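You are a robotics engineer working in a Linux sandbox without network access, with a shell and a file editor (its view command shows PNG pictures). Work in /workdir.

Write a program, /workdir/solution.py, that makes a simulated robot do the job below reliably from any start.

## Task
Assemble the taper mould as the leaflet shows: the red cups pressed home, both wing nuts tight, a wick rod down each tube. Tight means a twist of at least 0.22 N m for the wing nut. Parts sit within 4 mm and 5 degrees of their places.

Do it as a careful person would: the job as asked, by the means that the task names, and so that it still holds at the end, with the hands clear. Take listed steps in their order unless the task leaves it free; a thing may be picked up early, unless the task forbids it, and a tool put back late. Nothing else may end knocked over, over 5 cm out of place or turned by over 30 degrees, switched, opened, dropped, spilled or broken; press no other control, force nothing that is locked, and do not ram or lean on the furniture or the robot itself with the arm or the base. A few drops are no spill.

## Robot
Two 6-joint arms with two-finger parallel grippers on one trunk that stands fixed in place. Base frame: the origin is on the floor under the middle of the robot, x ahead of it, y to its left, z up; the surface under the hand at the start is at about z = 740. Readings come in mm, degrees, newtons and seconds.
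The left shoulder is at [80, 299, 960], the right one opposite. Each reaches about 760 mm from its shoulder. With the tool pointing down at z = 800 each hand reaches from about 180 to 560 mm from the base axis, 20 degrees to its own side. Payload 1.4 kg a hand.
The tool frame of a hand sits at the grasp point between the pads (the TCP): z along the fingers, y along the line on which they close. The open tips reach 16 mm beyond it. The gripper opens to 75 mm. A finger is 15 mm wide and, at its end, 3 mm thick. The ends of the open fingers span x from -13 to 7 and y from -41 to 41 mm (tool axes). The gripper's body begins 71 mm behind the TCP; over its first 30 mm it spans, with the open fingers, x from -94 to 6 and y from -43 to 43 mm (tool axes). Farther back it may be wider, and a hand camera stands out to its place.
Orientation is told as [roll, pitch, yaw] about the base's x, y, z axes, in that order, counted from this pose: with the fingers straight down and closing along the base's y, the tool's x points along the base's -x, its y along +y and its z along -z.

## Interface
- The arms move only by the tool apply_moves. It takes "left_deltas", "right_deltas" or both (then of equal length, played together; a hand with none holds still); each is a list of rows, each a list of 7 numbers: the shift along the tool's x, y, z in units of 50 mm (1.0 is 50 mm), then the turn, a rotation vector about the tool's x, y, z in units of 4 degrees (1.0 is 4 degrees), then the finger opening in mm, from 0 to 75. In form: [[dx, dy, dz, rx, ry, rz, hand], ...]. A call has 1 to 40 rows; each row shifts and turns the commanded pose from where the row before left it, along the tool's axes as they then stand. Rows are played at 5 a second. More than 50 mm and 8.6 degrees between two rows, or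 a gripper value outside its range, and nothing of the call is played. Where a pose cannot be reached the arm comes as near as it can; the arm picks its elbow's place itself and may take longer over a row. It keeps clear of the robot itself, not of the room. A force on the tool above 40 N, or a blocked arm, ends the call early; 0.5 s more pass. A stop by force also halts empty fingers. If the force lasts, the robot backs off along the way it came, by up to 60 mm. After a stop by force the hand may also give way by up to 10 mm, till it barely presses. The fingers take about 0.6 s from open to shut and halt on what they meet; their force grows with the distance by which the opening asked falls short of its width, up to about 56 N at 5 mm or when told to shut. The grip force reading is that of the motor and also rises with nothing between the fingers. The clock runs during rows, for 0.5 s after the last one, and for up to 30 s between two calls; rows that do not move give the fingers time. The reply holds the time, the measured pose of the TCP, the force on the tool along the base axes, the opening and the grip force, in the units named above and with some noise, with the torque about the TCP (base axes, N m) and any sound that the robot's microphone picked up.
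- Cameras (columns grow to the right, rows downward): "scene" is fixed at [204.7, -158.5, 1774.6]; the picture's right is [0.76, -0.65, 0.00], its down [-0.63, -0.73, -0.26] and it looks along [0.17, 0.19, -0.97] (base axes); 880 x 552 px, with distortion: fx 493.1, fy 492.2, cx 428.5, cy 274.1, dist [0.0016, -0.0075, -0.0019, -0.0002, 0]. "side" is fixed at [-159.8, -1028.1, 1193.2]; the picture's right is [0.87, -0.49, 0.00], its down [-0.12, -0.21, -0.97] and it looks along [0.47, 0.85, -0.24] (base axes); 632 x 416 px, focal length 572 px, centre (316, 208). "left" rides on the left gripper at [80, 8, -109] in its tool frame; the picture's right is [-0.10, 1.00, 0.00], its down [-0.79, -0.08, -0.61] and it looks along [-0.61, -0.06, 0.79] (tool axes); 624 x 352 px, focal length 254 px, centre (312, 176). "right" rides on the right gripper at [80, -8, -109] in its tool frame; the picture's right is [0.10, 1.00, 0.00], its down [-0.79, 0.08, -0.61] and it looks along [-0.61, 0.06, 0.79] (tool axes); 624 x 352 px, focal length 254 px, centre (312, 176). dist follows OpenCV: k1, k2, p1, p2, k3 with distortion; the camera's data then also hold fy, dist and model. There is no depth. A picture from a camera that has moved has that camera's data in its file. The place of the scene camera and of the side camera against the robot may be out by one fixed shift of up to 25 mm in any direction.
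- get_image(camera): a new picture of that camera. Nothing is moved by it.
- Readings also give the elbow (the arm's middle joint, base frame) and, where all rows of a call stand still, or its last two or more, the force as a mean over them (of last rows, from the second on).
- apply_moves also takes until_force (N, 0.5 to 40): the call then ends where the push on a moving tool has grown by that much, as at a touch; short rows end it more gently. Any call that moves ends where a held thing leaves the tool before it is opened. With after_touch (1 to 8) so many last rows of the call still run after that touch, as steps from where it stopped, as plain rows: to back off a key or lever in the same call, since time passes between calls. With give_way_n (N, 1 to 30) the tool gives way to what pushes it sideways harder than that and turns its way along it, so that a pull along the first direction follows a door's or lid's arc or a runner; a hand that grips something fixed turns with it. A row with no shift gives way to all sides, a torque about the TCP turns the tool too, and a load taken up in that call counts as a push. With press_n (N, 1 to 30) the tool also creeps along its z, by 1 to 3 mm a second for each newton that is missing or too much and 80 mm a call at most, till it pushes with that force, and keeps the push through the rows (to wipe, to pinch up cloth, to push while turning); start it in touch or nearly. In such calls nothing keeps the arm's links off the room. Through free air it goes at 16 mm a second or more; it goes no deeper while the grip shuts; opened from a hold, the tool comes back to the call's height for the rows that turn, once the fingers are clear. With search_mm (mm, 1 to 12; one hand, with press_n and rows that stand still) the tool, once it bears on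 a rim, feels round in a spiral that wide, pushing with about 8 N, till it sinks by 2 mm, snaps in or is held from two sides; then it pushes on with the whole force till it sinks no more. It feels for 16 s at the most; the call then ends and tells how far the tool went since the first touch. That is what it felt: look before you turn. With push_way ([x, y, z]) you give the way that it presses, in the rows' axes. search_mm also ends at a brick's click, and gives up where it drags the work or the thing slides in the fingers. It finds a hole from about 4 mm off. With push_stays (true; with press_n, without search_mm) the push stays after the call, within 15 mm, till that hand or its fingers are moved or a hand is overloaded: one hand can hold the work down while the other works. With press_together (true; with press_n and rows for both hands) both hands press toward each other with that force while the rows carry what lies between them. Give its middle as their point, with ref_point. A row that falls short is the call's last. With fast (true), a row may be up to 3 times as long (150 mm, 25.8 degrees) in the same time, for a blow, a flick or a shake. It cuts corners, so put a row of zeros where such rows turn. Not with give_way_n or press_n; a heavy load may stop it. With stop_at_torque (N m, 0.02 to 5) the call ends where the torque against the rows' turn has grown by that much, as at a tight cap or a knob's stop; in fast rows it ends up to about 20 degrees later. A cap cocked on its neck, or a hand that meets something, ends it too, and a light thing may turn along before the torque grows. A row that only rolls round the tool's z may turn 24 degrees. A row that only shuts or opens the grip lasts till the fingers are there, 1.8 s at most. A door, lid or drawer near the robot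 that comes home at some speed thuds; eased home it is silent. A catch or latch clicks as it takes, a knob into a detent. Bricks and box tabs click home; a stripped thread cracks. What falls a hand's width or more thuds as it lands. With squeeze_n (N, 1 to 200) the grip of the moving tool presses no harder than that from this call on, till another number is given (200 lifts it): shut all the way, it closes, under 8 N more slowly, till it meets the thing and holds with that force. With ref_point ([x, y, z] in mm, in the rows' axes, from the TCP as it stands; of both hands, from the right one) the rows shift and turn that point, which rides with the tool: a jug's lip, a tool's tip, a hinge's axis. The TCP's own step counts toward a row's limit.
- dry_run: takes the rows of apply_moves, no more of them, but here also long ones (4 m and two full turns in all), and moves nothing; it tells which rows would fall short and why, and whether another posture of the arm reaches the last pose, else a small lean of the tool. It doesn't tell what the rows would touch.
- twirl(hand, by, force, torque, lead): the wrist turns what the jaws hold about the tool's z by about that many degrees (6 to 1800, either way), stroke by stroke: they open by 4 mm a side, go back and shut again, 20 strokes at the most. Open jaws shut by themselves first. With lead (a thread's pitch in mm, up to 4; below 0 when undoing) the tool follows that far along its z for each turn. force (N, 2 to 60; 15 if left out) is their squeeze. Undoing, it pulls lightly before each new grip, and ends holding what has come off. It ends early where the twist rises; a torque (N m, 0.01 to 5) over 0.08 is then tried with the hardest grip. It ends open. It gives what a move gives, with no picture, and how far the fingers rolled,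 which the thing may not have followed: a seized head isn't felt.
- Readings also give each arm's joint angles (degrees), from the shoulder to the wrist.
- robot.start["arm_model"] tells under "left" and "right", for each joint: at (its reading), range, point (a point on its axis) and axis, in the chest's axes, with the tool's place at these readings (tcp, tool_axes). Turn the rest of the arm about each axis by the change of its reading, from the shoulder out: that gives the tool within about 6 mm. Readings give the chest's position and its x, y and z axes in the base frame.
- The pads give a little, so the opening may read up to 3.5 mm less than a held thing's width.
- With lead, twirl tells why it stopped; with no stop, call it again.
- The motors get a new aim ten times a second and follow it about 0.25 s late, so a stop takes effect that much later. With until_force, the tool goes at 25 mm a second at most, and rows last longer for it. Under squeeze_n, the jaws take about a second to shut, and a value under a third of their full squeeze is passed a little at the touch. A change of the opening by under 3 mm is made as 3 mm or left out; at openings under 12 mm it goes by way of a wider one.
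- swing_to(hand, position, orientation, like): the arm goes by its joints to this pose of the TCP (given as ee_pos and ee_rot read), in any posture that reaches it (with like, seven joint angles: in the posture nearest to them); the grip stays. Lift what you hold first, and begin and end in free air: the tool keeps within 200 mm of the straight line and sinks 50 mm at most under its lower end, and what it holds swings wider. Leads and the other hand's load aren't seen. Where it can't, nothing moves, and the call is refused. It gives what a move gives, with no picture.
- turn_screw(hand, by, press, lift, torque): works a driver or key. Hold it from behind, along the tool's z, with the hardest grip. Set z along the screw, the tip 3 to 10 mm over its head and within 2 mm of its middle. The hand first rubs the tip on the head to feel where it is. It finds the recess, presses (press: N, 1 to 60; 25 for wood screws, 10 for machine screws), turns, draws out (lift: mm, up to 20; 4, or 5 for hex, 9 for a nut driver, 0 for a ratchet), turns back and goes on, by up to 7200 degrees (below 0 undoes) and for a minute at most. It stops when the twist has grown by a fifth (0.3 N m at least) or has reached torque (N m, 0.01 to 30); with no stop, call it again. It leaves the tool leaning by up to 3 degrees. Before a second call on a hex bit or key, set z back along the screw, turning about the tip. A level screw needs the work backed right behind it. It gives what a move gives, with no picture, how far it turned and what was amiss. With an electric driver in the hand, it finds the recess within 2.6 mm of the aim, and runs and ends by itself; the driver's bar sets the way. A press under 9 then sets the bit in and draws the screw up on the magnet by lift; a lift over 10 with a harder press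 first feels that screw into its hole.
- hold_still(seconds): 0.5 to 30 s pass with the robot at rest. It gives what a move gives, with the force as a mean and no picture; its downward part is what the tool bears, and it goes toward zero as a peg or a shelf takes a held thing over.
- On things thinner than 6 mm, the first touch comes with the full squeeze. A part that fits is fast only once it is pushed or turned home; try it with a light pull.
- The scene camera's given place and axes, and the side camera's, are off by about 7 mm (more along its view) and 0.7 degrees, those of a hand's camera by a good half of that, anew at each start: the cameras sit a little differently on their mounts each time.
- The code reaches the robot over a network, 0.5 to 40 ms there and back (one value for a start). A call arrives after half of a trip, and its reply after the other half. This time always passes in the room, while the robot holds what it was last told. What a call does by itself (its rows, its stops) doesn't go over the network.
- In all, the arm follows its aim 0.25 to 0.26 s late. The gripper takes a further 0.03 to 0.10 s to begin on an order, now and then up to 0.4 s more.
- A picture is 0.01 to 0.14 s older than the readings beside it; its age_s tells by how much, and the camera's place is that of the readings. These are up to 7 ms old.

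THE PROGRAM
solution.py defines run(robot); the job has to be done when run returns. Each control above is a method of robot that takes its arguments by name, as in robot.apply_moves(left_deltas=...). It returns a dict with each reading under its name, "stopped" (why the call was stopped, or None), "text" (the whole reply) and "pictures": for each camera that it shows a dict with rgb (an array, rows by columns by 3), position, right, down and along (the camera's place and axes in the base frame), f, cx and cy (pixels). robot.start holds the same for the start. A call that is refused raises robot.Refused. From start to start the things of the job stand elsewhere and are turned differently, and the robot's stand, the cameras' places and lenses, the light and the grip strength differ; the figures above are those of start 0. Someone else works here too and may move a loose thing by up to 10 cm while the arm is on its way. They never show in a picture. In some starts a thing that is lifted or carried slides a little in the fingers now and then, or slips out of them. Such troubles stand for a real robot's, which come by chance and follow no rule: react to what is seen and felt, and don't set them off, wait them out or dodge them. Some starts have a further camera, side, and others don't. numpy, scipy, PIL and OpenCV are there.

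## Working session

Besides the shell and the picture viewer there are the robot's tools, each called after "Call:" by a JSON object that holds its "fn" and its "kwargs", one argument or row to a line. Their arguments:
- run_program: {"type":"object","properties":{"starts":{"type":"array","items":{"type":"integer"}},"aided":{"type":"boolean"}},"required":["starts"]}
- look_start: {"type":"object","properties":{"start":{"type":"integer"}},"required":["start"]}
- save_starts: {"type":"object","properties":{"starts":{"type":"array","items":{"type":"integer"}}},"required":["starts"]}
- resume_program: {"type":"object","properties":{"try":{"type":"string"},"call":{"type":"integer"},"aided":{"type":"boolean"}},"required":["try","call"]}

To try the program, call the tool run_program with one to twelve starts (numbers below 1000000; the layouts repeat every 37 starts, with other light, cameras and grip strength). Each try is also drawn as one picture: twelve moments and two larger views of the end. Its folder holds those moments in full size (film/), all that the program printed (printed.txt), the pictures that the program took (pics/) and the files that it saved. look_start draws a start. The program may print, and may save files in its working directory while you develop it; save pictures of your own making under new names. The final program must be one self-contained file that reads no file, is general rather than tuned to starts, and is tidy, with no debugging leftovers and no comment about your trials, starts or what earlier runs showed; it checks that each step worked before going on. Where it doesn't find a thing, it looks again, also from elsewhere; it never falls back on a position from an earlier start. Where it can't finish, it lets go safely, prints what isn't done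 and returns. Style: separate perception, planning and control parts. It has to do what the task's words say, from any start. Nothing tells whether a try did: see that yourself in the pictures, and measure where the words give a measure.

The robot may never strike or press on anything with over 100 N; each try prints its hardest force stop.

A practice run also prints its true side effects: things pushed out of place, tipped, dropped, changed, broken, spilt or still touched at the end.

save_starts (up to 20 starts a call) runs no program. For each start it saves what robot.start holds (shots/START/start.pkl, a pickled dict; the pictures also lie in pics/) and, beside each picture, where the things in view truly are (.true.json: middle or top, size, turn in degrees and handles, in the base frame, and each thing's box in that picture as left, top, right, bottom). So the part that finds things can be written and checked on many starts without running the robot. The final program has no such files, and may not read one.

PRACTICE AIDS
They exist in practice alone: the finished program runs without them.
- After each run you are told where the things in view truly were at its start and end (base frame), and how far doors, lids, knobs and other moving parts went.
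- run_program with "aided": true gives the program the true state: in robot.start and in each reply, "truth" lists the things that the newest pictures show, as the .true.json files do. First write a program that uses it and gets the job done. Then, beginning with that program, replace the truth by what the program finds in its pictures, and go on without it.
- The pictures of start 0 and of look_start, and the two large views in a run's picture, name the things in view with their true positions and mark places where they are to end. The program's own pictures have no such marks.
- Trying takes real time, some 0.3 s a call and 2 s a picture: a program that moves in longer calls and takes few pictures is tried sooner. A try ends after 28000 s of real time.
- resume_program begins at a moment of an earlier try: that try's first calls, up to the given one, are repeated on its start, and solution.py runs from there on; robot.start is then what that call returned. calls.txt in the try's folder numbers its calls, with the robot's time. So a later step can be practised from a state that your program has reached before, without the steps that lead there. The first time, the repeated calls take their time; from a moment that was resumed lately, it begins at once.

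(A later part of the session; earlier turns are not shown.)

```bash
cd /workdir && cat dev/src/i_plans.py
```

```text
# ======================================================================================================
# Planning: grips and moves
# ======================================================================================================


PLACES = {
    CUP: [pose(position=(0, y, BASE_TOP + 15)) for y in SOCKETS],
    TUBE: [pose(position=(0, y, 826.0)) for y in SOCKETS],
    PLATE: [pose(about(EZ, np.pi / 2), (0, 0, POST_TOP + 4))],
    NUT: [pose(position=(0, y, STUD_TOP + 3)) for y in STUDS],
    ROD: [pose(position=(0, y, 874.0)) for y in SOCKETS],
}
ENTRY = {CUP: 15.0, TUBE: 18.0, PLATE: 31.0, NUT: 8.0, ROD: 103.0}  # from where a part is lowered into its place
FINGER_ROOM, RELEASE_ROOM = 8.0, 5.0
REGRIP_COST = 8.0


@dataclass
class Grips:
    """Ways to hold a part: the tool's poses in the part's frame, and how poor each is."""

    tools: np.ndarray
    costs: np.ndarray

    def __getitem__(self, chosen):
        return Grips(self.tools[chosen], self.costs[chosen])


def make_grips(*families):
    """Each family: the turn about the part's z and x, the points taken and the pads' points, with costs."""
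    tools, costs = [], []
    for spin, skew, points, pads in families:
        turned = about(EZ, spin * DEG) @ about(EX, skew * DEG) @ about(EY, np.arange(-180, 180, 7.5) * DEG) @ FINGERS_DOWN
        for *point, point_cost in points:
            for x, z, pad_cost in pads:
                tools.append(pose(turned, point) @ pose(position=(-x, 0, -z)))
                costs += [point_cost + pad_cost + abs(skew) / 10] * len(turned)
    return Grips(np.concatenate(tools), np.array(costs))


TIP_PADS = [(-1, 10, 0), (-0.5, 12, 0.6), (-7, 7.5, 0.3), (-6, 10, 1.0), (2.5, 12.5, 1.2)]
PLATE_POINTS = [(x, 0, 0, (x / 35) ** 2) for x in (-60, -30, 0, 30, 60)]
GRIPS = {
    CUP: make_grips((0, 0, [(0, 0, 5, 0), (0, 0, 9, 0.3)], [(-1, 10, 0.2), (-3, 6, 0), (-1, 12.5, 1.5)])),
    TUBE: make_grips((0, 0, [(0, 0, 25, 0), (0, 0, 8, 0.5)], [(-1, 9, 0.6), (-3, 3, 0), (-1, 12, 1.8)])),
    PLATE: make_grips(*[(0, skew, PLATE_POINTS, [(-1, 9, 0.6), (-4, 1, 0)]) for skew in (0, 14, -14, 22, -22)]),
    NUT: make_grips((0, 0, [(0, 0, 1.2, 0), (0, 0, 3, 0.8)], TIP_PADS[:2]), (90, 0, [(0, 0, 8.8, 1)], TIP_PADS)),
    ROD: make_grips((0, 0, [(0, 0, 3, 0)], [(-1, 9, 0)]), (90, 0, [(0, 0, 0, 1)], TIP_PADS[:3])),
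}


def pinches(part):
    """Grips across a squat part from any side, for one that lies where its own grips don't reach it."""
    yaw, skew, tilt = grid(np.arange(0, 360, 15) * DEG, np.arange(-24, 25, 12) * DEG, np.arange(-48, 49, 16) * DEG)
    rotations = about(EZ, yaw) @ about(EX, skew) @ about(EY, tilt) @ FINGERS_DOWN
    points, closing = carry(part.frame, part.kind.wires), rotations[..., 1]
    spans = closing @ points.T
    ends = [np.exp((sign * spans - (sign * spans).max(1, keepdims=True)) / 0.7) for sign in (1, -1)]
    first, second = (weights @ points / weights.sum(1, keepdims=True) for weights in ends)
    opposed = angle_between(first - second, closing) < 28 * DEG
    middles = np.where(opposed[:, None], (first + second) / 2, part.middle)
    middles += closing * ((spans.max(1) + spans.min(1)) / 2 - (middles * closing).sum(1))[:, None]
    tools = pose(rotations, middles) @ pose(position=(2, 0, -7))
    lifts = np.maximum(points[:, 2].min() + 1.2 - lowest_tip(tools, np.ptp(spans, axis=1) + 2 * FINGER_ROOM), 0)
    return Grips(invert(part.frame) @ shifted(tools, lifts[:, None] * EZ), 4.0 - opposed + (lifts / 4) ** 2)[lifts < 7]


def lowest_tip(tools, openings):
    """The height of the lowest point of the fingers."""
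    side = np.array([(x, 0, z) for z, back, _ in FINGER_LEVELS for x in (back, FINGER_FRONT)])
    return carry(tools, side)[..., 2].min(-1) - abs(tools[..., 2, 1]) * (openings / 2 + 3)


def widths(kind, tools):
    """How wide a part is between the fingers, for poses of the tool in its frame."""
    return np.ptp(tools[..., :3, 1] @ kind.vertices.T, axis=-1)


@dataclass
class Taking:
    """A plan to take a part, with the cost of all that follows from it."""

    cost: float = np.inf
    side: str = None
    part: Part = None
    tool: np.ndarray = None
    grip: np.ndarray = None  # the tool's pose in the part's frame once the fingers have shut

    @property
    def opening(self):
        return widths(self.part.kind, invert(self.part.frame) @ self.tool) + 2 * FINGER_ROOM


@dataclass
class Putting:
    """A plan to put a held part into a place or, without one, down for a new grip."""

    cost: float = np.inf
    goal: np.ndarray = None
    place: int = None


def spins(kind, free=False):
    """The turns about a part's z that make no difference."""
    return pose(about(EZ, np.arange(0, 360, 15 if kind.round or free else 180) * DEG))


def lift_height(part):
    """How far a part has to be lifted straight up before it can be carried off."""
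    if stands(part, ROD):
        return ENTRY[ROD] if abs(part.frame[1, 3]) < BASE[:, 1].max() else RACK[:, 2].max() - MAT_TOP + 7
    return 30.0


def cheapest(plans):
    return min(plans, key=lambda plan: plan.cost)


class Planner:
    """Chooses the arm, the grip and the way of each move."""

    def __init__(self, workspace, models):
        self.workspace, self.models = workspace, models

    def obstacles(self, but=None):
        plates = [part for part in self.workspace.mounted(PLATE).values() if part is not but]
        pieces = [piece for part in self.workspace.parts if part is not but and part not in plates
                  for piece in part.pieces]
        room = [self.workspace.platform + np.sign(PLATFORM - PLATFORM.mean(0)) * 12] + (self.workspace.leaflet or [])
        return Obstacles(pieces + FIXTURES + room, FLOORS + [plate.pieces[0] for plate in plates])

    def rate(self, side, tools, openings, rise, obstacles, costs, keep=3):
        """For a table of tool poses, the cheapest of each column that can be reached from straight above.

        Gives the costs and the rows.
        """
        model, shape = self.models[side], tools.shape[:2]
        costs = np.where(slant(tools) < 62 * DEG, costs + np.zeros(shape), np.inf)
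        live = np.isfinite(costs)
        joints = np.zeros((3, *shape, 6))
        joints[:, live] = model.solve(shifted(tools[live], np.array([0, 0.4, 1])[:, None, None] * rise * EZ))[0]
        costs[live] += strain(model, joints[0, live]) + strain(model, joints[2, live]) / 2 + joints[0, live, 5] ** 2 / 5
        openings = openings + np.zeros(shape)
        checked = ~np.isfinite(costs) | (openings > WIDE_OPEN)
        costs[checked] = np.inf
        for _ in range(4):
            rank = np.argsort(np.argsort(np.where(checked, np.inf, costs), 0), 0)
            due = ~checked & (rank < keep) & (costs < np.where(checked, costs, np.inf).min(0) - 0.2)
            if due.any():
                gaps = obstacles.gaps(arm_balls(model, joints[:, due], openings[due])).min(0)
                crowding = 2 * np.maximum((GOOD_GAP - gaps) / (GOOD_GAP - LEAST_GAP), 0) ** 2
                costs[due] += np.where(gaps > LEAST_GAP, crowding, np.inf)
                checked |= due
        costs[~checked] = np.inf
        return costs.min(0), costs.argmin(0)

    def takings(self, side, part, grips, obstacles):
        """The cost of taking a part with each grip, and the tool's poses for it.

        The fingers may come askew to the flag of a standing rod; they turn it as they shut.
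        """
        kind, frame = part.kind, part.frame
        if kind.round and part.tilt > 3 * DEG:
            frame = pose(about(EZ, np.arctan2(frame[1, 2], frame[0, 2])) @ about(EY, part.tilt), pos(frame))
        turns = spins(kind, free=stands(part, ROD)) if grips is GRIPS[kind] else (invert(frame) @ part.frame)[None]
        tools = (frame @ turns)[:, None] @ grips.tools
        skew = np.arcsin(abs(tools[..., 2, 1]).clip(0, 1))
        costs = grips.costs + (slant(tools) / (45 * DEG)) ** 2 + np.where(skew < 40 * DEG, (skew / (25 * DEG)) ** 2, np.inf)
        if stands(part, ROD):
            askew = abs(turns[:, 1, :1]) * np.where(abs(grips.tools[:, 1, 1]) > 0.5, 1, 10)
            costs = costs + np.where(askew < 0.8, 2 * askew ** 2, np.inf)
        openings = widths(kind, turns[:, None] @ grips.tools) + 2 * FINGER_ROOM
        costs, rows = self.rate(side, tools, openings, lift_height(part), obstacles, costs)
        return costs, tools[rows, np.arange(len(rows))]

    def fittings(self, side, kind, place, grips, obstacles):
        """The cost of putting a part into its place with each grip, and the part's poses for it."""
        goals = PLACES[kind][place] @ spins(kind, free=kind is NUT)
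        tools = goals[:, None] @ grips.tools
        costs = np.where(slant(tools) < 53 * DEG, (slant(tools) / (25 * DEG if kind in (CUP, NUT) else 35 * DEG)) ** 2, np.inf)
        openings = widths(kind, grips.tools) + 2 * RELEASE_ROOM
        costs, rows = self.rate(side, tools, openings, max(ENTRY[kind], 25), obstacles, costs)
        return costs, goals[rows]

    def spots(self, part):
        """Free places on the mat to put a part down at: some that both arms reach, and some handy for each."""
        x, y = grid(np.arange(-120, 141, 15.0), np.arange(-270, 281, 15.0))
        places = np.c_[x, y]
        boxes = bounds(self.workspace.pieces(part) + FIXTURES + [BASE] + RESTS)[..., :2]
        room = norm(np.maximum(boxes[:, 0] - places[:, None], places[:, None] - boxes[:, 1]).clip(0)).min(1)
        room = room - min(part.kind.radius, 25)
        costs = np.where(room > 8, 4 * np.maximum(1 - room / 45, 0) ** 2, np.inf)
        reaches = np.array([norm(places - pos(model.shoulder())[:2]) for model in self.models.values()])
        chosen = []
        for awkwardness in [reaches.max(0), abs(reaches[0] - 400), abs(reaches[1] - 400)] * 3:
            best = np.argmin(costs + awkwardness / 50)
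            if np.isfinite(costs[best]):
                chosen.append(np.r_[places[best], MAT_TOP])
                costs[norm(places - places[best]) < 40] = np.inf
        return chosen

    def rests(self, part):
        """Poses in which a part could wait for a new grip: upright ones first, then lying ones."""
        kind, spots = part.kind, self.spots(part)
        if kind is ROD:
            yield [PLACES[ROD][place] for place in self.free_places(ROD)[:-1]]
        for rotation in [swing(up, EZ) for up in kind.rests] + [rot(part.frame)] * (kind is NUT):
            yaws = np.arange(12) * 150 if rotation[2, 2] < 0.99 else [0] if kind.round else (0, 90, 45, 135)
            frames = [pose(about(EZ, yaw * DEG) @ rotation, spot) for spot in spots for yaw in yaws]
            yield [lowered(kind, shifted(frame, -rot(frame) @ kind.middle)) for frame in frames]

    def settings(self, side, kind, rest, grips, obstacles):
        """The cost of putting a part down with each grip so that it comes to a rest, and its poses for it.

        A squat part may be let go tipped; it rights itself.
        """
        turns = spins(kind) if axis_of(rest)[2] > 0.9 or kind.round else np.eye(4)[None]
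        frames, tips = (rest @ turns)[:, None], np.array([0, 8, 16, 23, 30])[:, None, None] * DEG
        if kind not in (CUP, NUT) or axis_of(rest)[2] < 0.9:
            tips = tips[:1]
        tools = frames @ grips.tools
        rotations = turn(unit(np.cross(axis_of(tools), -EZ)) * np.minimum(tips, slant(tools))[..., None]) @ rot(frames)
        positions = carry(rest, kind.middle) - rotations @ kind.middle
        positions[..., 2] = carry(rest, kind.vertices)[:, 2].min() - (rotations[..., 2, :] @ kind.vertices.T).min(-1)
        goals = pose(rotations, positions).reshape(-1, len(grips.costs), 4, 4)
        tools = goals @ grips.tools
        costs = np.repeat((tips[:, 0] / (17 * DEG)) ** 2, len(turns), 0) + (slant(tools) / (45 * DEG)) ** 2
        openings = widths(kind, grips.tools) + 2 * RELEASE_ROOM
        falls = np.maximum(MAT_TOP + 1.2 - lowest_tip(tools, openings), 0)
        goals, tools = (shifted(frames, falls[..., None] * EZ) for frames in (goals, tools))
        costs = np.where((abs(tools[..., 2, 1]) < 0.6) & (falls < 8), costs + (falls / 2.5) ** 2, np.inf)
        costs, rows = self.rate(side, tools, openings, lift_height(Part(kind, rest)), obstacles, costs, keep=5)
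        return costs, goals[rows, np.arange(len(rows))]

    def free_places(self, kind):
        return [place for place in range(kind.count) if place not in self.workspace.mounted(kind)]

    def finishes(self, side, kind, grips, obstacles):
        """For each grip, the best way straight into a free place. Rods fill the tube farthest from the rack first."""
        options = [(*self.fittings(side, kind, place, grips, obstacles), place)
                   for place in self.free_places(kind)[-1 if kind is ROD else 0:]]
        return [cheapest(Putting(costs[i], goals[i], place) for costs, goals, place in options)
                for i in range(len(grips.costs))]

    def detours(self, side, part, grips, obstacles, finish_costs):
        """For each grip, the best way to put a part down so that either arm can go on from there."""
        kind, best = part.kind, [Putting()] * len(grips.costs)
        rightable = np.where(slant(GRIPS[kind].tools) < 76 * DEG, REGRIP_COST + 4, 2 * REGRIP_COST + 4)
        for rests in self.rests(part):
            found = 0
            for rest in rests:
                costs, goals = self.settings(side, kind, rest, grips, obstacles)
                if np.isfinite(costs).any():
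                    waiting = Part(kind, rest)
                    around = obstacles.plus(waiting.pieces)
                    prospect = min((self.takings(other, waiting, GRIPS[kind], around)[0]
                                    + np.minimum(finish_costs[other], rightable)).min() for other in self.models)
                    prospect = min(prospect, 4 * REGRIP_COST)
                    best = [cheapest([old, Putting(REGRIP_COST + cost + prospect, goal)])
                            for old, cost, goal in zip(best, costs, goals)]
                    found += prospect < rightable.min() + (0 if axis_of(rest)[2] > 0.9 else 3)
                    if found > 2:
                        return best
            if found:
                break
        return best

    def finish_costs(self, kind, obstacles):
        return {side: np.array([putting.cost for putting in self.finishes(side, kind, GRIPS[kind], obstacles)])
                for side in self.models}

    def plan_taking(self, parts, sides=SIDES):
        """The best way to take one of these parts of a kind: for its place if that can be, else for a detour."""
        kind, obstacles = parts[0].kind, self.obstacles()
        finish_costs, best = self.finish_costs(kind, self.obstacles(but=parts[0])), Taking()
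        for regular in (True, False)[:2 if kind in (CUP, NUT) else 1]:
            options = []
            for part in parts:
                grips = GRIPS[kind] if regular else pinches(part)
                options += [(side, part, grips, *self.takings(side, part, grips, obstacles)) for side in sides]
            for side, part, grips, costs, tools in options * regular:
                i = np.argmin(costs + finish_costs[side])
                best = cheapest([best, Taking(costs[i] + finish_costs[side][i], side, part, tools[i], grips.tools[i])])
            for side, part, grips, costs, tools in sorted(options, key=lambda option: option[3].min()):
                if best.cost > REGRIP_COST + costs.min() + 4:
                    chosen = np.argsort(costs)[:min(70, np.isfinite(costs).sum())]
                    detours = self.detours(side, part, grips[chosen], self.obstacles(but=part), finish_costs)
                    best = cheapest([best] + [Taking(costs[i] + detour.cost, side, part, tools[i], grips.tools[i])
                                              for i, detour in zip(chosen, detours)])
                    if best.cost < 2 * REGRIP_COST + 8:
                        break
            if np.isfinite(best.cost):
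                break
        return best

    def revised(self, plan):
        """A plan to take a part, made to fit what the latest picture shows of it."""
        part, before = plan.part, plan.part.frame
        if part not in self.workspace.parts:
            raise Interrupted("the part isn't where it was")
        self.workspace.sharpen(part)
        change = difference(part.frame, before)
        plan.tool = part.frame @ invert(before) @ plan.tool
        if stands(part, ROD) or stands(part, TUBE):
            plan.tool = pose(rot(before @ invert(part.frame) @ plan.tool), pos(plan.tool))
        cost = self.rate(plan.side, plan.tool[None, None], plan.opening, lift_height(part), self.obstacles(), 0.0)[0]
        if norm(change[:3]) > 15 or norm(change[3:]) > 15 * DEG or not np.isfinite(cost):
            raise Interrupted("the part lies otherwise than it seemed")
        return plan

    def plan_putting(self, side, part, grip):
        """The best way on with a part that is held with this pose of the tool in its frame."""
        grips, obstacles = Grips(grip[None], np.zeros(1)), self.obstacles(but=part)
        plans = self.finishes(side, part.kind, grips, obstacles)
        if plans[0].cost > REGRIP_COST + 4:
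            plans += self.detours(side, part, grips, obstacles, self.finish_costs(part.kind, obstacles))
        return cheapest(plans)
```

```bash
cd /workdir && cat dev/src/f_parts.py
```

```text
# ======================================================================================================
# Perception: the parts
# ======================================================================================================

WORK_AREA = np.array([(-250, -480), (250, 480)])
LEAFLET = corners((-2, -210, 0), (4, 210, 297))
TUBE_RIM, CUP_BORE = 11.1, 13.3


def mat_colour(view):
    """The mat's log colour in this view; None if too little of it shows."""
    points, signs = colour_marks()
    points = points[(signs > 0) & view.shows(points)]
    return np.median(np.log(view.sample(view.rgb, view.project(points)) + 12.0), 0) if len(points) > 25 else None


def likeness(view, kind):
    """For each pixel, from -50 to 100, how well its colour, set against the mat's, suits a kind of part."""
    if not view.likenesses:
        tints = cv2.GaussianBlur(np.log(view.rgb + np.float32(12)), (0, 0), 0.7) - np.float32(view.mat_colour)
        red, yellow, light = tints[..., 0] - tints[..., 1], tints[..., 1] - tints[..., 2], tints[..., 2]
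        metal = np.min([(light - 0.25) / 2, 0.34 - red, 0.05 - yellow, 0.3 + yellow], 0)
        brass = np.minimum(yellow - 0.33, 0.75 - red)
        margins = {CUP.name: red - 0.66, NUT.name: brass, ROD.name: -0.3 - yellow, TUBE.name: metal, PLATE.name: metal}
        view.likenesses = {name: np.clip(margin * 1500, -50, 100).astype(np.int8) for name, margin in margins.items()}
    return view.likenesses[kind.name]


def find_leaflet(view):
    """The leaflet that leans behind the board, as a list of pieces."""
    x, y, yaw = grid(np.arange(175, 280, 5.0), np.arange(-200, 201, 8.0), np.arange(-16, 17, 4) * DEG)
    frames = pose(about(EZ, yaw) @ about(EY, 25 * DEG), np.c_[x, y, np.full(len(x), TABLE_TOP)])
    along, up = grid(np.r_[-230, -218, np.linspace(-202, 202, 13), 218, 230], [-20, -8, 8, 20, 50, 80])
    points = carry(frames, np.c_[np.minimum(up, 0), along, np.maximum(up, 0)])
    signs = np.where((abs(along) < 210) & (up > 0), 1, -1)
    scores = (view.sample(likeness(view, PLATE), view.project(points)) > 0) * view.shows(points) @ signs
    return [carry(frames[scores.argmax()], LEAFLET)] if scores.max() > 0.3 * (signs > 0).sum() else []


def ground(points):
    """The height of what a part would lie on at these points."""
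    height = np.full(points.shape[:-1], TABLE_TOP, np.float32)
    x, y = points[..., 0], points[..., 1]
    for low, high in bounds([BOARD, BASE, BLOCK, RACK] + RESTS):
        if x.max() > low[0] and x.min() < high[0] and y.max() > low[1] and y.min() < high[1]:
            inset = np.minimum(np.minimum(x - low[0], high[0] - x), np.minimum(y - low[1], high[1] - y))
            height = np.maximum(height, np.minimum(high[2], low[2] + 40 * (inset - 1.5)))
    return height


def lowered(kind, frames):
    """The poses, raised or lowered till the part touches the ground."""
    points = carry(frames, kind.wires)
    return shifted(frames, (ground(points) - points[..., 2]).max(-1)[..., None] * EZ)


def level_around(kind, middle):
    ring = middle + (kind.radius + 4) * heading(np.arange(12) * np.pi / 6)
    return np.ptp(ground(np.r_[ring, (ring + middle) / 2])) < 1


class Patch:
    """The part of a picture round a place, in coarse cells, for trying many poses of a part at once."""

    def __init__(self, view, kind, middle, screens):
        self.view, self.kind = view, kind
        self.side = 2 * int((1.2 * kind.radius + 10) / kind.grain)
        self.cell = kind.grain * view.scale(middle)
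        self.origin = view.project(middle) - self.cell * self.side / 2
        pixels = self.origin + self.cell * (np.stack(grid(*[np.arange(self.side)] * 2), 1) + 0.5)
        points = pos(view.camera) + view.ray(pixels) * view.depth(middle)
        near = screens[(screens[:, 0] < points.max(0) + 250).all(1) & (screens[:, 1] > points.min(0) - 250).all(1)]
        self.open = (view.shows_pixels(pixels) & ~view.behind(points, near)).astype(np.float32)
        self.values = view.sample(likeness(view, kind), pixels) * self.open / np.float32(100)
        if kind is ROD:
            self.values = np.maximum(self.values, view.sample(likeness(view, NUT), pixels) * self.open / 300)
        self.weight = np.clip(self.cell / 2, 0.2, 2)

    def covered(self, frames, points):
        to_camera = (invert(self.view.camera) @ frames).astype(np.float32)
        seen = carry(to_camera, points)
        shift = self.view.centre - self.origin + self.view.lens_shift_at(self.origin)
        cells = (seen[..., :2] / np.maximum(seen[..., 2:], 1) * np.float32(self.view.focal / self.cell)
                 + np.float32(shift / self.cell))
        cells = np.clip(cells, 0, self.side - 1).astype(np.int32)
        covered = np.zeros((len(frames), self.side ** 2), np.float32)
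        covered[np.arange(len(frames))[:, None], cells[..., 0] * self.side + cells[..., 1]] = 1
        return covered

    def scores(self, frames):
        batches = np.array_split(frames, len(frames) // 100 + 1)
        return np.concatenate([self.covered(batch, self.kind.skin) @ self.values for batch in batches])

    def evidence(self, frame):
        """The share of the part that is in sight, and the share of that which has the part's colour."""
        points = self.kind.skin
        covered = self.covered(frame[None], points[points[:, 2] > -15] if self.kind is ROD else points)[0]
        inner, outer = (cv2.dilate(covered.reshape(self.side, -1), np.ones((n, n))).ravel() for n in (5, 9))
        filled, spilt = (cells @ (self.values > 0.34) / max(cells @ self.open, 1) for cells in (covered, outer - inner))
        return covered @ self.open / covered.sum(), filled - spilt * (2 if self.kind is TUBE else 0.5)


def rim_evidence(view, centres, screens=None, axes=np.eye(3)):
    """For tube rims at these centres: the share in sight, and how well a thin bright ring shows there."""
    spokes = heading(np.arange(16) * np.pi / 8) @ axes.T
    light = view.cue(BRIGHT)
    rings = [centres[:, None] + radius * spokes for radius in (TUBE_RIM, TUBE_RIM - 4, TUBE_RIM + 4)]
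    rim, inner, outer = (cv2.remap(light, view.project(ring).astype(np.float32), None, cv2.INTER_LINEAR)
                         for ring in rings)
    seen = view.shows(rings[0]) & view.shows(rings[2]) & (unit(pos(view.camera) - rings[0]) @ axes[:, 2] > 0.5)
    if screens is not None:
        seen &= ~view.behind(rings[0].reshape(-1, 3), screens).reshape(seen.shape)
    ridge = np.clip((rim - np.maximum(inner, outer)) / 0.2, -0.5, 1)
    ridge[view.sample(likeness(view, CUP), view.project(rings[0])) > 0] = 0
    return seen.mean(1), 1.2 * (ridge * seen).sum(1) / np.maximum(seen.sum(1), 1)


def standing_tubes(view):
    """Poses at which a view shows the rim of a tube that stands on the mat, the clearest first."""
    top = MAT_TOP + 82
    light = view.cue(BRIGHT)
    ridges = (cv2.morphologyEx(light, cv2.MORPH_TOPHAT, np.ones((3 + 2 * int(2 * view.scale(top * EZ)),) * 2)) > 0.15)
    x, y = grid(np.arange(-170, 190, 1.5), np.arange(-400, 400, 1.5))
    floor, shape = np.c_[x, y, np.full(len(x), top)], (len(np.unique(x)), -1)
    marked = (view.sample(ridges, view.project(floor)) & view.shows(floor)).reshape(shape).astype(np.float32)
    ring = (abs(norm(np.stack(np.mgrid[-9:10, -9:10], -1)) * 1.5 - TUBE_RIM) < 1.0).astype(np.float32)
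    votes = cv2.filter2D(marked, -1, ring / ring.sum()).ravel()
    centres = floor[np.argsort(-votes)[:min(4000, (votes > 0.25).sum())]]
    frames = []
    if len(centres):
        share, quality = rim_evidence(view, centres)
        quality = quality * (share > 0.75)
        while quality.max() > 0.5 and len(frames) < 8:
            best = centres[quality.argmax()]
            frames.append(pose(position=best - 41 * EZ))
            quality[norm(centres - best) < 20] = 0
    return frames


def racked_rod(x, yaw=np.pi / 2):
    return pose(about(EZ, yaw), (x, RACK[:, 1].mean(), MAT_TOP - ROD.vertices[:, 2].min()))


def resting_plate():
    return pose(about(EZ, np.pi / 2), np.concatenate(RESTS).mean(0) * (1, 0, 0) + (RESTS[0][:, 2].max() + 4) * EZ)


def standing_rods(view):
    """The poses that suit a view best for rods in the holes of the rack."""
    frames = []
    for x in RACK_HOLES:
        turned = racked_rod(x, np.arange(0, 180, 10) * DEG)
        if view.shows(pos(turned[0])):
            frames.append(turned[Patch(view, ROD, pos(turned[0]), FIXED_SCREENS).scores(turned).argmax()])
    return frames


def stands(part, kind):
    return part.kind is kind and part.tilt < 25 * DEG


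def evidence(view, part, screens):
    """How much of a part a view should show, and how well it does show it there (both from 0 to 1)."""
    if view.depth(part.middle) < 50 or norm(view.project(part.middle) - view.centre) > norm(view.size):
        return 0.0, 0.0
    if stands(part, TUBE):
        x, y = grid(*[np.arange(-2, 2.1, 1.0)] * 2)
        share, quality = rim_evidence(view, carry(part.frame, np.c_[x, y, np.full(len(x), 41)]), screens,
                                      rot(part.frame))
        return share.mean(), quality.max()
    return Patch(view, part.kind, part.middle, screens).evidence(part.frame)


def blobs(view, kind, known):
    """The middle pixels of the patches of a kind's colour that no known piece explains, the largest first."""
    mask = view.paint(((likeness(view, kind) > 0) & (view.free > 0)).astype(np.uint8), known, 0, 2)
    if view.scale(MAT_TOP * EZ + pos(view.camera) * (1, 1, 0)) > 0.8:
        mask = cv2.morphologyEx(mask, cv2.MORPH_OPEN, np.ones((3, 3)))
    _, _, stats, pixels = cv2.connectedComponentsWithStats(mask)
    places = view.at_height(pixels, MAT_TOP + 10)
    sizes = stats[:, cv2.CC_STAT_AREA] / view.scale(places) ** 2 / (len(kind.skin) * (0.7 * kind.grain) ** 2 / 4)
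    inside = ((places[:, :2] > WORK_AREA[0]) & (places[:, :2] < WORK_AREA[1])).all(1)
    order = [i for i in np.argsort(-np.minimum(sizes, 1)) if i and inside[i] and 0.12 < sizes[i] < 6]
    return pixels[order[:8]]


def attitudes(kind, any_way):
    """Orientations to try for a part: as it rests on level ground, or leaning in any way."""
    yaws = about(EZ, np.arange(0, 360, 15 if kind is not PLATE else 5) * DEG)
    resting = np.concatenate([yaws @ swing(up, EZ) for up in kind.rests[kind is TUBE:]])
    if not any_way:
        return resting
    yaw, tilt, spin = grid(np.arange(0, 360, 24) * DEG, np.arange(25, 160, 22) * DEG,
                           np.arange(0, 1 if kind.round else 180, 22.5) * DEG)
    return np.r_[resting, about(EZ, yaw) @ about(EX, tilt) @ about(EZ, spin)]


def nearest_rest(kind, frames):
    """For each pose, the direction that would point up if the part settled, in the board's frame."""
    ups = rot(frames)[..., 2, :]
    rests = np.r_[kind.rests, np.array(kind.rests) * (-1, -1, 1 if kind is NUT else -1)] + 0 * ups[..., None, :]
    if kind.round:
        rests[..., 1, :] = unit(ups * (1, 1, 0) + 1e-6 * EX)
    nearest = np.take_along_axis(rests, (rests * ups[..., None, :]).sum(-1).argmax(-1)[..., None, None], -2)
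    return (rot(frames) @ np.swapaxes(nearest, -1, -2))[..., 0]


def unrest(kind, frames):
    return angle_between(nearest_rest(kind, frames), EZ)


def levelled(kind, frame):
    middle, rotation = carry(frame, kind.middle), swing(nearest_rest(kind, frame), EZ) @ rot(frame)
    return pose(rotation, middle - rotation @ kind.middle)


def hollowness(view, frames):
    """For the end of a cup that faces the camera: how much darker it is inside its rim, and how well it shows.

    The latter is negative where that end is the one that should be closed.
    """
    facing = (unit(pos(view.camera) - pos(frames)) * axis_of(frames)).sum(-1)
    end = 15 * np.sign(facing)[:, None, None] * axis_of(frames)[:, None]
    rim, bore = (carry(frames, radius * heading(np.arange(16) * np.pi / 8)) + end for radius in (14.3, 11))
    seen = view.shows(rim) & view.shows(bore) & (view.sample(likeness(view, CUP), view.project(bore)) > 0)
    rim, bore = (np.log(view.sample(view.rgb, view.project(ring))[..., 0] + 12.0) for ring in (rim, bore))
    step = (np.clip(rim - bore, -0.2, 0.4) * seen).sum(1) / (seen.sum(1) + 1)
    return step, np.sign(facing) * np.clip((abs(facing) - 0.25) / 0.3, 0, 1) * seen.mean(1)


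def search_pose(kind, views, ray_origin, ray, screens, random):
    """The pose, on the ground and near a ray, at which a part suits the colours in the views best."""
    def onto_ray(frames):
        for _ in range(2):
            middles = carry(frames, kind.middle)
            on_ray = ray_origin + ray * ((middles[:, 2] - ray_origin[2]) / ray[2])[:, None]
            frames = lowered(kind, shifted(frames, on_ray - middles))
        return frames

    def rate(frames):
        scores = sum(patch.weight * patch.scores(frames) for patch in patches)
        for patch in patches * (kind is CUP):
            step, shown = hollowness(patch.view, frames)
            scores += 20 * patch.weight * np.clip(step / 0.25, 0, 1) * np.maximum(shown, 0) * (axis_of(frames)[:, 2] > 0.5)
        middles = carry(frames, kind.middle)
        unlikely = 0.08 * np.minimum(unrest(kind, frames) / (12 * DEG), 1) + 0.01 * (middles[:, 2] - ground(middles))
        return scores - abs(scores) * unlikely

    rough = ray_origin + ray * (MAT_TOP + 5 - ray_origin[2]) / ray[2]
    any_way = kind is NUT or (kind is CUP and not level_around(kind, rough))
    frames = onto_ray(lowered(kind, pose(attitudes(kind, any_way), rough)))
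    middle = np.median(carry(frames, kind.middle), 0)
    patches = [Patch(view, kind, middle, screens) for view in views]
    scores = rate(frames)
    for size in (1.0, 0.8, 0.6, 0.4, 0.25):
        kept = np.argsort(-scores)[:int(4 + 20 * size ** 2)]
        parents = frames[np.resize(kept, 120)]
        steps = random.normal(size=(120, 6)) * size * np.r_[4, 4, 0, np.full(3, min(10, 220 / kind.radius) * DEG)]
        steps[:, 3:5] *= any_way * (random.random((120, 1)) < 0.6)
        children = nudged(parents, steps)
        children = shifted(children, steps[:, :3] + carry(parents, kind.middle) - carry(children, kind.middle))
        children = lowered(kind, children)
        frames, scores = np.r_[frames[kept], children], np.r_[scores[kept], rate(children)]
    return frames[scores.argmax()]


def top_up(part):
    """The part's pose, with the open end of a cup or the upper end of a tube as its top."""
    votes = axis_of(part.frame)[2] + 0.1
    if part.kind is CUP:
        findings = [(*hollowness(view, part.frame[None]), view.scale(part.middle)) for view in part.views]
        votes = 1e-3 * votes + sum((step[0] - 0.17) * shown[0] * scale ** 2 for step, shown, scale in findings)
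    return part.frame @ pose(about(EX, np.pi * (part.kind.round and votes < 0)))


def part_edges(view, kind, frame):
    """The edges that a part with this pose shows in a view."""
    pieces = [carry(frame, piece) for piece in kind.pieces]
    end = np.sign(axis_of(frame) @ (pos(view.camera) - pos(frame)))
    upper = frame if end > 0 else frame @ pose(about(EX, np.pi))
    facing = abs(unit(pos(view.camera) - carry(upper, kind.vertices[:, 2].max() * EZ)) @ axis_of(frame)) > 0.3
    edges = [silhouette_edges(view, pieces[:2] if kind is ROD else pieces, kind.colour)]
    if kind is CUP and end > 0 and facing:
        edges.append(moved_edges(frame, circle_edges(15 * EZ, CUP_BORE, HOLE_IN_WOOD)))
    if kind is TUBE and facing:
        rims = np.r_[circle_edges(41 * EZ, 12, BRIGHT, 32), circle_edges(41 * EZ, 10.2, -np.array(BRIGHT), 32)]
        edges = edges * int(abs(axis_of(frame)[2]) < 0.5) + [moved_edges(upper, rims)]
    if kind is PLATE:
        holes = [circle_edges((x, 0, 4), 13.3, DARK) for x in SOCKETS]
        edges.append(moved_edges(upper, np.concatenate(holes)))
    return np.concatenate(edges)


def fit_part(part, doubt, screens, reaches=(5, 3, 2)):
    """Refines a part's pose on the edges in its views."""
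    def outline(view, frame):
        edges = part_edges(view, part.kind, frame)
        return edges[~view.behind(edges[:, 0], screens)]

    return fit_pose(part.views, outline, part.frame, doubt, reaches)


def aligned(kind, frame, like):
    """Of the poses that look the same for a kind of part, the nearest to another."""
    if kind is TUBE and axis_of(frame) @ axis_of(like) < 0:
        frame = frame @ pose(about(EX, np.pi))
    if kind.round:
        return pose(swing(axis_of(like), axis_of(frame)) @ rot(like), pos(frame))
    return frame @ pose(about(EZ, np.pi * (frame[:3, 0] @ like[:3, 0] < 0)))


def fit_held(view, seat, kind, frame, opening):
    """The pose of a held part in the tool's frame, which is thought to be the given one."""
    close = copy.copy(view)
    close.camera, close.free = seat, np.ones_like(view.free)
    part, screens = Part(kind, frame, [close]), bounds(finger_pieces(opening) + HAND_BODY)
    return fit_part(part, spread((1.2, 0.6, 1.2), (1.0, 2.0, 1.0)), screens, (6, 3, 2))
```

```bash
cd /workdir && cat dev/src/d_edges.py dev/src/e_board.py
```

```text
# ======================================================================================================
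# Perception: pictures and edges
# ======================================================================================================
# An edge list is an array (n, 3, 3): for each sample its point, its direction (the inside lies to the left
# as seen from the camera), and the weights of log R, G, B whose sum rises from the inside to the outside.


class View:
    """A picture with its camera, and a mask of the pixels that nothing of the robot hides."""

    def __init__(self, picture, frame=np.eye(4)):
        self.rgb = picture["rgb"]
        self.focal = np.array([picture["f"], picture.get("fy", picture["f"])])
        self.centre = np.array([picture["cx"], picture["cy"]]) - 0.5
        self.distortion = picture.get("dist")
        u, _, vt = np.linalg.svd(np.stack([picture["right"], picture["down"], picture["along"]], 1))
        self.camera = frame @ pose(u @ vt, picture["position"])
        self.size = np.array(self.rgb.shape[1::-1])
        self.free = np.ones(self.rgb.shape[:2], np.uint8)
        self.mat_colour, self.likenesses = None, {}

    def depth(self, points):
        return (points - pos(self.camera)) @ axis_of(self.camera)

    def scale(self, points):
        """Pixels for each mm at these points."""
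        return self.focal[0] / np.maximum(self.depth(points), 1)

    def _lens_shift(self, flat):
        if self.distortion is None:
            return 0
        k1, k2, p1, p2, k3 = self.distortion
        a, b = flat[..., 0], flat[..., 1]
        r2 = np.minimum(a * a + b * b, 2)
        slant = np.stack([2 * p1 * a * b + p2 * (r2 + 2 * a * a), p1 * (r2 + 2 * b * b) + 2 * p2 * a * b], -1)
        return flat * (r2 * (k1 + r2 * (k2 + r2 * k3)))[..., None] + slant

    def lens_shift_at(self, pixel):
        return self._lens_shift((pixel - self.centre) / self.focal) * self.focal

    def project(self, points):
        local = (points - pos(self.camera)) @ rot(self.camera)
        flat = local[..., :2] / np.maximum(local[..., 2:], 1)
        return (flat + self._lens_shift(flat)) * self.focal + self.centre

    def ray(self, pixels):
        flat = (pixels - self.centre) / self.focal
        flat = flat - self._lens_shift(flat)
        return np.concatenate([flat, np.ones_like(flat[..., :1])], -1) @ rot(self.camera).T

    def at_height(self, pixels, height):
        ray = self.ray(pixels)
        return pos(self.camera) + ray * (height - pos(self.camera)[2]) / np.minimum(ray[..., 2:], -1e-3)

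    def sample(self, image, pixels):
        column, row = np.moveaxis(np.clip(pixels + 0.5, 0, self.size - 1).astype(int), -1, 0)
        return image[row, column]

    def shows_pixels(self, pixels):
        return ((pixels > 2) & (pixels < self.size - 3)).all(-1) & (self.sample(self.free, pixels) > 0)

    def shows(self, points):
        return (self.depth(points) > 20) & self.shows_pixels(self.project(points))

    def behind(self, points, screens):
        """Whether boxes, given by their bounds, stand between the points and the camera."""
        way = pos(self.camera) - points
        way = np.where(abs(way) < 1e-9, 1e-9, way)
        shares = (screens[None] - points[:, None, None]) / way[:, None, None]
        enter, leave = shares.min(2).max(2), shares.max(2).min(2)
        return ((leave > enter) & (enter * norm(way)[:, None] > 3) & (enter < 1)).any(1)

    def paint(self, image, pieces, value, margin=0):
        """Fills the outlines of convex pieces into an image."""
        for piece in pieces:
            depths = self.depth(piece) - 8
            if depths.min() < 0 < depths.max():
                front, back = grid(np.flatnonzero(depths > 0), np.flatnonzero(depths <= 0))
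                share = depths[front] / (depths[front] - depths[back])
                piece = np.r_[piece[depths > 0], piece[front] + share[:, None] * (piece[back] - piece[front])]
            if depths.max() > 0:
                outline = cv2.convexHull((np.clip(self.project(piece), -3e4, 3e4) * 8).astype(np.int32))
                cv2.fillConvexPoly(image, outline, value, shift=3)
                if margin:
                    cv2.polylines(image, [outline], True, value, 2 * margin, shift=3)
        return image

    def hide(self, pieces, margin=3):
        self.paint(self.free, pieces, 0, margin)

    def cue(self, contrast, blur=0.0):
        """How much each pixel looks like the inside of an edge with this contrast."""
        image = np.log(self.rgb + np.float32(12)) @ -np.float32(contrast)
        return cv2.GaussianBlur(image, (0, 0), blur) if blur else image


def path_edges(points, contrast, spacing, trim=0.0):
    """Samples along a polyline, but for a stretch at each corner."""
    edges = [np.zeros((0, 3, 3))]
    for a, b in zip(points[:-1], points[1:]):
        length, way = norm(b - a) - 2 * trim, unit(b - a)
        count = max(1, int(length / spacing))
        places = a + (trim + (np.arange(count) + 0.5) / count * length)[:, None] * way
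        edges.append(np.stack(np.broadcast_arrays(places, way, contrast), 1))
    return np.concatenate(edges)


def circle_edges(centre, radius, contrast, count=24):
    angles = np.arange(count) * 2 * np.pi / count
    return np.stack(np.broadcast_arrays(centre + radius * heading(angles), heading(angles + np.pi / 2), contrast), 1)


def moved_edges(frame, edges):
    return np.stack([carry(frame, edges[:, 0]), edges[:, 1] @ rot(frame).T, edges[:, 2]], 1)


def silhouette_edges(view, pieces, contrast, spacing=2.5):
    """Samples along the outline that a set of convex pieces has in a view."""
    outlines, edges = [], []
    for piece in pieces:
        pixels = view.project(piece).astype(np.float32)
        order = cv2.convexHull(pixels, clockwise=True, returnPoints=False)[:, 0]
        ring, flat = piece[np.r_[order, order[0]]], pixels[np.r_[order, order[0]]]
        run = np.r_[0, np.cumsum(norm(np.diff(flat, axis=0)))]
        stations = np.linspace(0, run[-1], int(np.clip(run[-1] / spacing, 8, 120)), endpoint=False)
        side = np.minimum(np.searchsorted(run, stations, "right") - 1, len(order) - 1)
        share = ((stations - run[side]) / (run[side + 1] - run[side] + 1e-9))[:, None]
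        way = ring[side + 1] - ring[side]
        edges.append(np.stack(np.broadcast_arrays(ring[side] + share * way, unit(way), contrast), 1))
        outlines.append(flat)
    for i, own in enumerate(edges):
        pixels = view.project(own[:, 0])
        for flat in outlines[:i] + outlines[i + 1:]:
            way = unit(np.diff(flat, axis=0))
            offset = pixels[:, None] - flat[:-1]
            outside = (offset[..., 1] * way[:, 0] - offset[..., 0] * way[:, 1]).max(1) > 0.7
            own, pixels = own[outside], pixels[outside]
        edges[i] = own
    return np.concatenate(edges)


def search_edges(view, edges, reach):
    """Looks for each edge within some pixels; gives the pixels found, the normals, and the steps' heights."""
    pixels = view.project(edges[:, 0])
    along = unit(view.project(edges[:, 0] + 0.1 * edges[:, 1]) - pixels)
    normals = np.stack([-along[:, 1], along[:, 0]], 1)
    offsets = np.arange(-reach - 3, reach + 3.01, 0.5)
    lines = pixels[:, None] + offsets[:, None] * normals[:, None]
    strips = [cv2.remap(view.rgb, (lines + k * along[:, None]).astype(np.float32), None, cv2.INTER_LINEAR,
                        borderMode=cv2.BORDER_REPLICATE) for k in (-1, 0, 1)]
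    profile = np.mean(strips, 0, dtype=np.float32)
    cue = np.einsum("nsc,nc->ns", np.log(profile + 12), edges[:, 2])
    steps = cue[:, 9:-3] - cue[:, 3:-9]
    best = np.argmax(np.minimum(steps, 1.2) * (1 - 0.5 * (offsets[6:-6] / reach) ** 2), 1)
    rows, near = np.arange(len(edges)), np.arange(-4, 5)
    light = profile[rows[:, None], best[:, None] + 6 + near] ** 2.2
    inside, outside = light[:, 0], light[:, -1]
    own_share = (outside * inside).sum(1) / ((inside * inside).sum(1) + 1e-6)
    by_colour = abs(edges[:, 2].sum(1)) < 1e-6
    change = outside - inside * np.where(by_colour, own_share, 1)[:, None]
    slope = np.einsum("nkc,nc->nk", light[:, 2:] - light[:, :-2], change)
    slope = np.maximum(slope - 0.4 * slope.max(1, keepdims=True), 0) + 1e-9
    found = pixels + (offsets[best + 6] + 0.5 * (slope @ near[1:-1]) / slope.sum(1))[:, None] * normals
    return found, normals, steps[rows, best] * view.shows_pixels(found)


@dataclass
class Fit:
    """A pose found from edges: how well they fix it, and how many of those in sight were found there."""

    frame: np.ndarray
    information: np.ndarray
    found: int = 0
    sought: int = 0
    surprise: float = 0.0

    @property
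    def share(self):
        return self.found / max(self.sought, 1)


def fit_pose(views, outline, start, doubt, reaches, guess=None):
    """Moves a frame till the edges that outline(view, frame) gives lie on those in the pictures.

    The frame is believed to be near start, with the covariance doubt.
    """
    fit, prior = Fit(start if guess is None else guess, np.zeros((6, 6))), np.linalg.inv(doubt)
    for reach in reaches:
        matches, fit.sought = [], 0
        for view in views:
            edges = outline(view, fit.frame)
            edges = edges[view.shows(edges[:, 0])]
            fit.sought += len(edges)
            if len(edges):
                pixels, normals, steps = search_edges(view, edges, reach)
                seen = steps > 0.15
                matches.append((view, carry(invert(fit.frame), edges[seen, 0]), pixels[seen], normals[seen]))
        if not matches:
            fit.found = 0
            break
        tolerance = max(0.6, reach / 4)
        for _ in range(3):
            errors, slopes = map(np.concatenate, zip(*(edge_equations(fit.frame, *match) for match in matches)))
            weighted = slopes.T / (1 + (errors / tolerance) ** 2) ** 2 / tolerance ** 2
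            fit.information, fit.found = weighted @ slopes, int((abs(errors) < 1).sum())
            pull = weighted @ errors + prior @ difference(start, fit.frame)
            fit.frame = nudged(fit.frame, np.linalg.solve(fit.information + prior, pull))
    step = difference(fit.frame, start)
    fit.surprise = step @ prior @ step
    return fit


def edge_equations(frame, view, local_points, pixels, normals):
    points = carry(frame, local_points)
    seen = (points - pos(view.camera)) @ rot(view.camera)
    depth, across = np.maximum(seen[:, 2:], 1), normals * view.focal
    slopes = np.c_[across / depth, -(across * seen[:, :2]).sum(1, keepdims=True) / depth ** 2] @ rot(view.camera).T
    return ((pixels - view.project(points)) * normals).sum(1), np.c_[slopes, np.cross(points - pos(frame), slopes)]


def fit_camera(views, outline, start, doubt, reaches, guess=None):
    """Finds the camera's pose from the edges of fixed things, which outline(view) gives."""
    for view in views:
        view.camera = start
    guess = None if guess is None else start @ invert(guess) @ start
    edges = {view: outline(view) for view in views}
    fit = fit_pose(views, lambda view, frame: moved_edges(frame @ invert(start), edges[view]), start, doubt, reaches,
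                   guess)
    fit.frame = start @ invert(fit.frame) @ start
    return fit


def spread(shift, angle, frame=np.eye(4)):
    """A pose's covariance from its deviations in mm and degrees along a frame's axes."""
    axes = np.kron(np.eye(2), rot(frame))
    return axes @ np.diag(np.r_[np.ones(3) * shift, np.ones(3) * angle * DEG] ** 2) @ axes.T
# ======================================================================================================
# Perception: the board and the fingers
# ======================================================================================================

FIXED_SCREENS = bounds([BASE, BLOCK, RACK] + POSTS, -1)


def box_edges(view, box, contrast, spacing, near_level):
    """The four sides of a box: the top edges of the far ones, the near ones at a given level or not at all."""
    low, high = box.min(0), box.max(0)
    ring = np.array([(low[0], low[1]), (high[0], low[1]), high[:2], (low[0], high[1]), low[:2]])
    edges = []
    for a, b in zip(ring[:-1], ring[1:]):
        near = np.cross(np.r_[b - a, 0], EZ)[:2] @ (pos(view.camera)[:2] - a) > 0
        level = near_level if near else high[2]
        if level:
            edges.append(path_edges(np.array([(*a, level), (*b, level)]), contrast, spacing, trim=6))
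    return edges


def board_edges(view):
    edges = (box_edges(view, MAT, GREEN, 8, MAT[:, 2].max()) + box_edges(view, BASE, OFF_GREEN, 6, None)
             + box_edges(view, BLOCK, LIT_WOOD, 6, BLOCK_TOP) + box_edges(view, RACK, WOOD, 7, MAT_TOP)
             + [circle_edges((0, y, BLOCK_TOP - 2.2), 16.5, HOLE_IN_WOOD) for y in SOCKETS]
             + [circle_edges((x, y, top), radius, LIT_WOOD, int(radius) + 3) for x, y, radius, top in PEGS])
    edges = np.concatenate(edges)
    return edges[~view.behind(edges[:, 0], FIXED_SCREENS)]


def colour_marks():
    """Places on and round the board, each with 1 where it is green and -1 where it is wood."""
    x, y = grid(np.arange(-190, 200, 20.0), np.arange(-410, 420, 20.0))
    on_mat = (x > -145) & (x < 165) & (abs(y) < 375)
    bare = ~((abs(x) < 50) & (abs(y) < 160)) & ~((x > 90) & (abs(y) < 160) & on_mat) & ~(abs(y + 320) < 30)
    marks = [np.c_[x, y, np.where(on_mat, MAT_TOP, TABLE_TOP), np.where(on_mat, 1, -1)][bare]]
    for box in (BLOCK, RACK):
        low, high = box.min(0), box.max(0)
        x, y = grid(np.arange(low[0] + 6, high[0], 14), np.arange(low[1] + 6, high[1], 14))
        marks.append(np.stack(np.broadcast_arrays(x, y, high[2], -2), 1))
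    marks = np.concatenate(marks)
    return marks[:, :3], marks[:, 3]


def greenness(view, blur):
    return np.clip(3 * view.cue(GREEN, blur), -1, 1)


def likely_cameras(view, cameras, count):
    """Those of many camera poses from which the picture's colours suit the board best."""
    points, signs = colour_marks()
    green, scores = greenness(view, 2.0), []
    for batch in np.array_split(cameras, len(cameras) // 200 + 1):
        seen = carry(view.camera @ invert(batch), points)
        scores.append((view.sample(green, view.project(seen)) * view.shows(seen)) @ signs)
    return cameras[np.argsort(-np.concatenate(scores))[:count]]


def locate_camera(view, doubt, random):
    """Fits a view's camera to the board. Where it may be far off, several rough guesses are tried."""
    start = view.camera
    blur = view.focal[0] * np.sqrt(np.trace(doubt[:3, :3]) / 200 ** 2 + np.trace(doubt[3:, 3:]))
    if blur < 5:
        fits = [fit_camera([view], board_edges, start, doubt, (8, 4, 3) if blur > 1.5 else (4, 3))]
    else:
        samples = nudged(start, random.multivariate_normal(np.zeros(6), doubt, 2000))
        fits = [fit_camera([view], board_edges, start, doubt, (24, 16, 10, 6, 3, 3), guess)
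                for guess in [start, *likely_cameras(view, samples, 4)]]
    view.camera = start
    return max(fits, key=lambda fit: fit.found - fit.surprise)


def find_board(picture, random):
    """The board's frame in the robot's, from a picture of the scene camera; None if it doesn't show."""
    view, step = View(picture), 6.0
    xs, ys = np.arange(0, 1100, step), np.arange(-900, 900, step)
    floor = np.stack(np.broadcast_arrays(xs[:, None], ys, MAT_TOP), -1)
    green = (view.sample(greenness(view, 1.0), view.project(floor)) * view.shows(floor)).astype(np.float32)
    points, signs = colour_marks()
    best = (-np.inf, None)
    for yaw in np.arange(-45, 45.1, 1.5) * DEG:
        cells = np.round(points @ about(EZ, yaw).T / step).astype(int)[:, :2] + 80
        pattern = np.zeros((161, 161), np.float32)
        np.add.at(pattern, tuple(cells.T), signs)
        scores = cv2.filter2D(green, -1, pattern, borderType=cv2.BORDER_CONSTANT)
        i, j = np.unravel_index(scores.argmax(), scores.shape)
        best = max(best, (scores[i, j], pose(about(EZ, yaw), (xs[i], ys[j], 0))), key=lambda entry: entry[0])
    view = View(picture, invert(best[1]))
    start = view.camera
    fit = fit_camera([view], board_edges, start, spread(20, 1.5), (10, 6, 3, 3))
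    if fit.found < 80:
        return None
    board = best[1] @ start @ invert(fit.frame)
    return pose(about(EZ, np.arctan2(board[1, 0], board[0, 0])), carry(board, MAT_TOP * EZ) * (1, 1, 0))


def finger_edges(view):
    outline = FINGER_OUTLINE + (0, WIDE_OPEN / 2, 0)
    return np.concatenate([path_edges(line, DARK, 2, trim=0.8) for line in (outline, outline[::-1] * (1, -1, 1))])


def locate_seat(picture, seat):
    """The camera's pose on the hand, from a picture of the open fingers."""
    view = View(picture)
    guesses = [shifted(seat, shift) for shift in np.r_[np.zeros((1, 3)), 7 * np.eye(3), -7 * np.eye(3)]]
    fits = [fit_camera([view], finger_edges, seat, spread(4, 0.45), (12, 6, 3, 2), guess) for guess in guesses]
    return max(fits, key=lambda fit: fit.found - fit.surprise)
```

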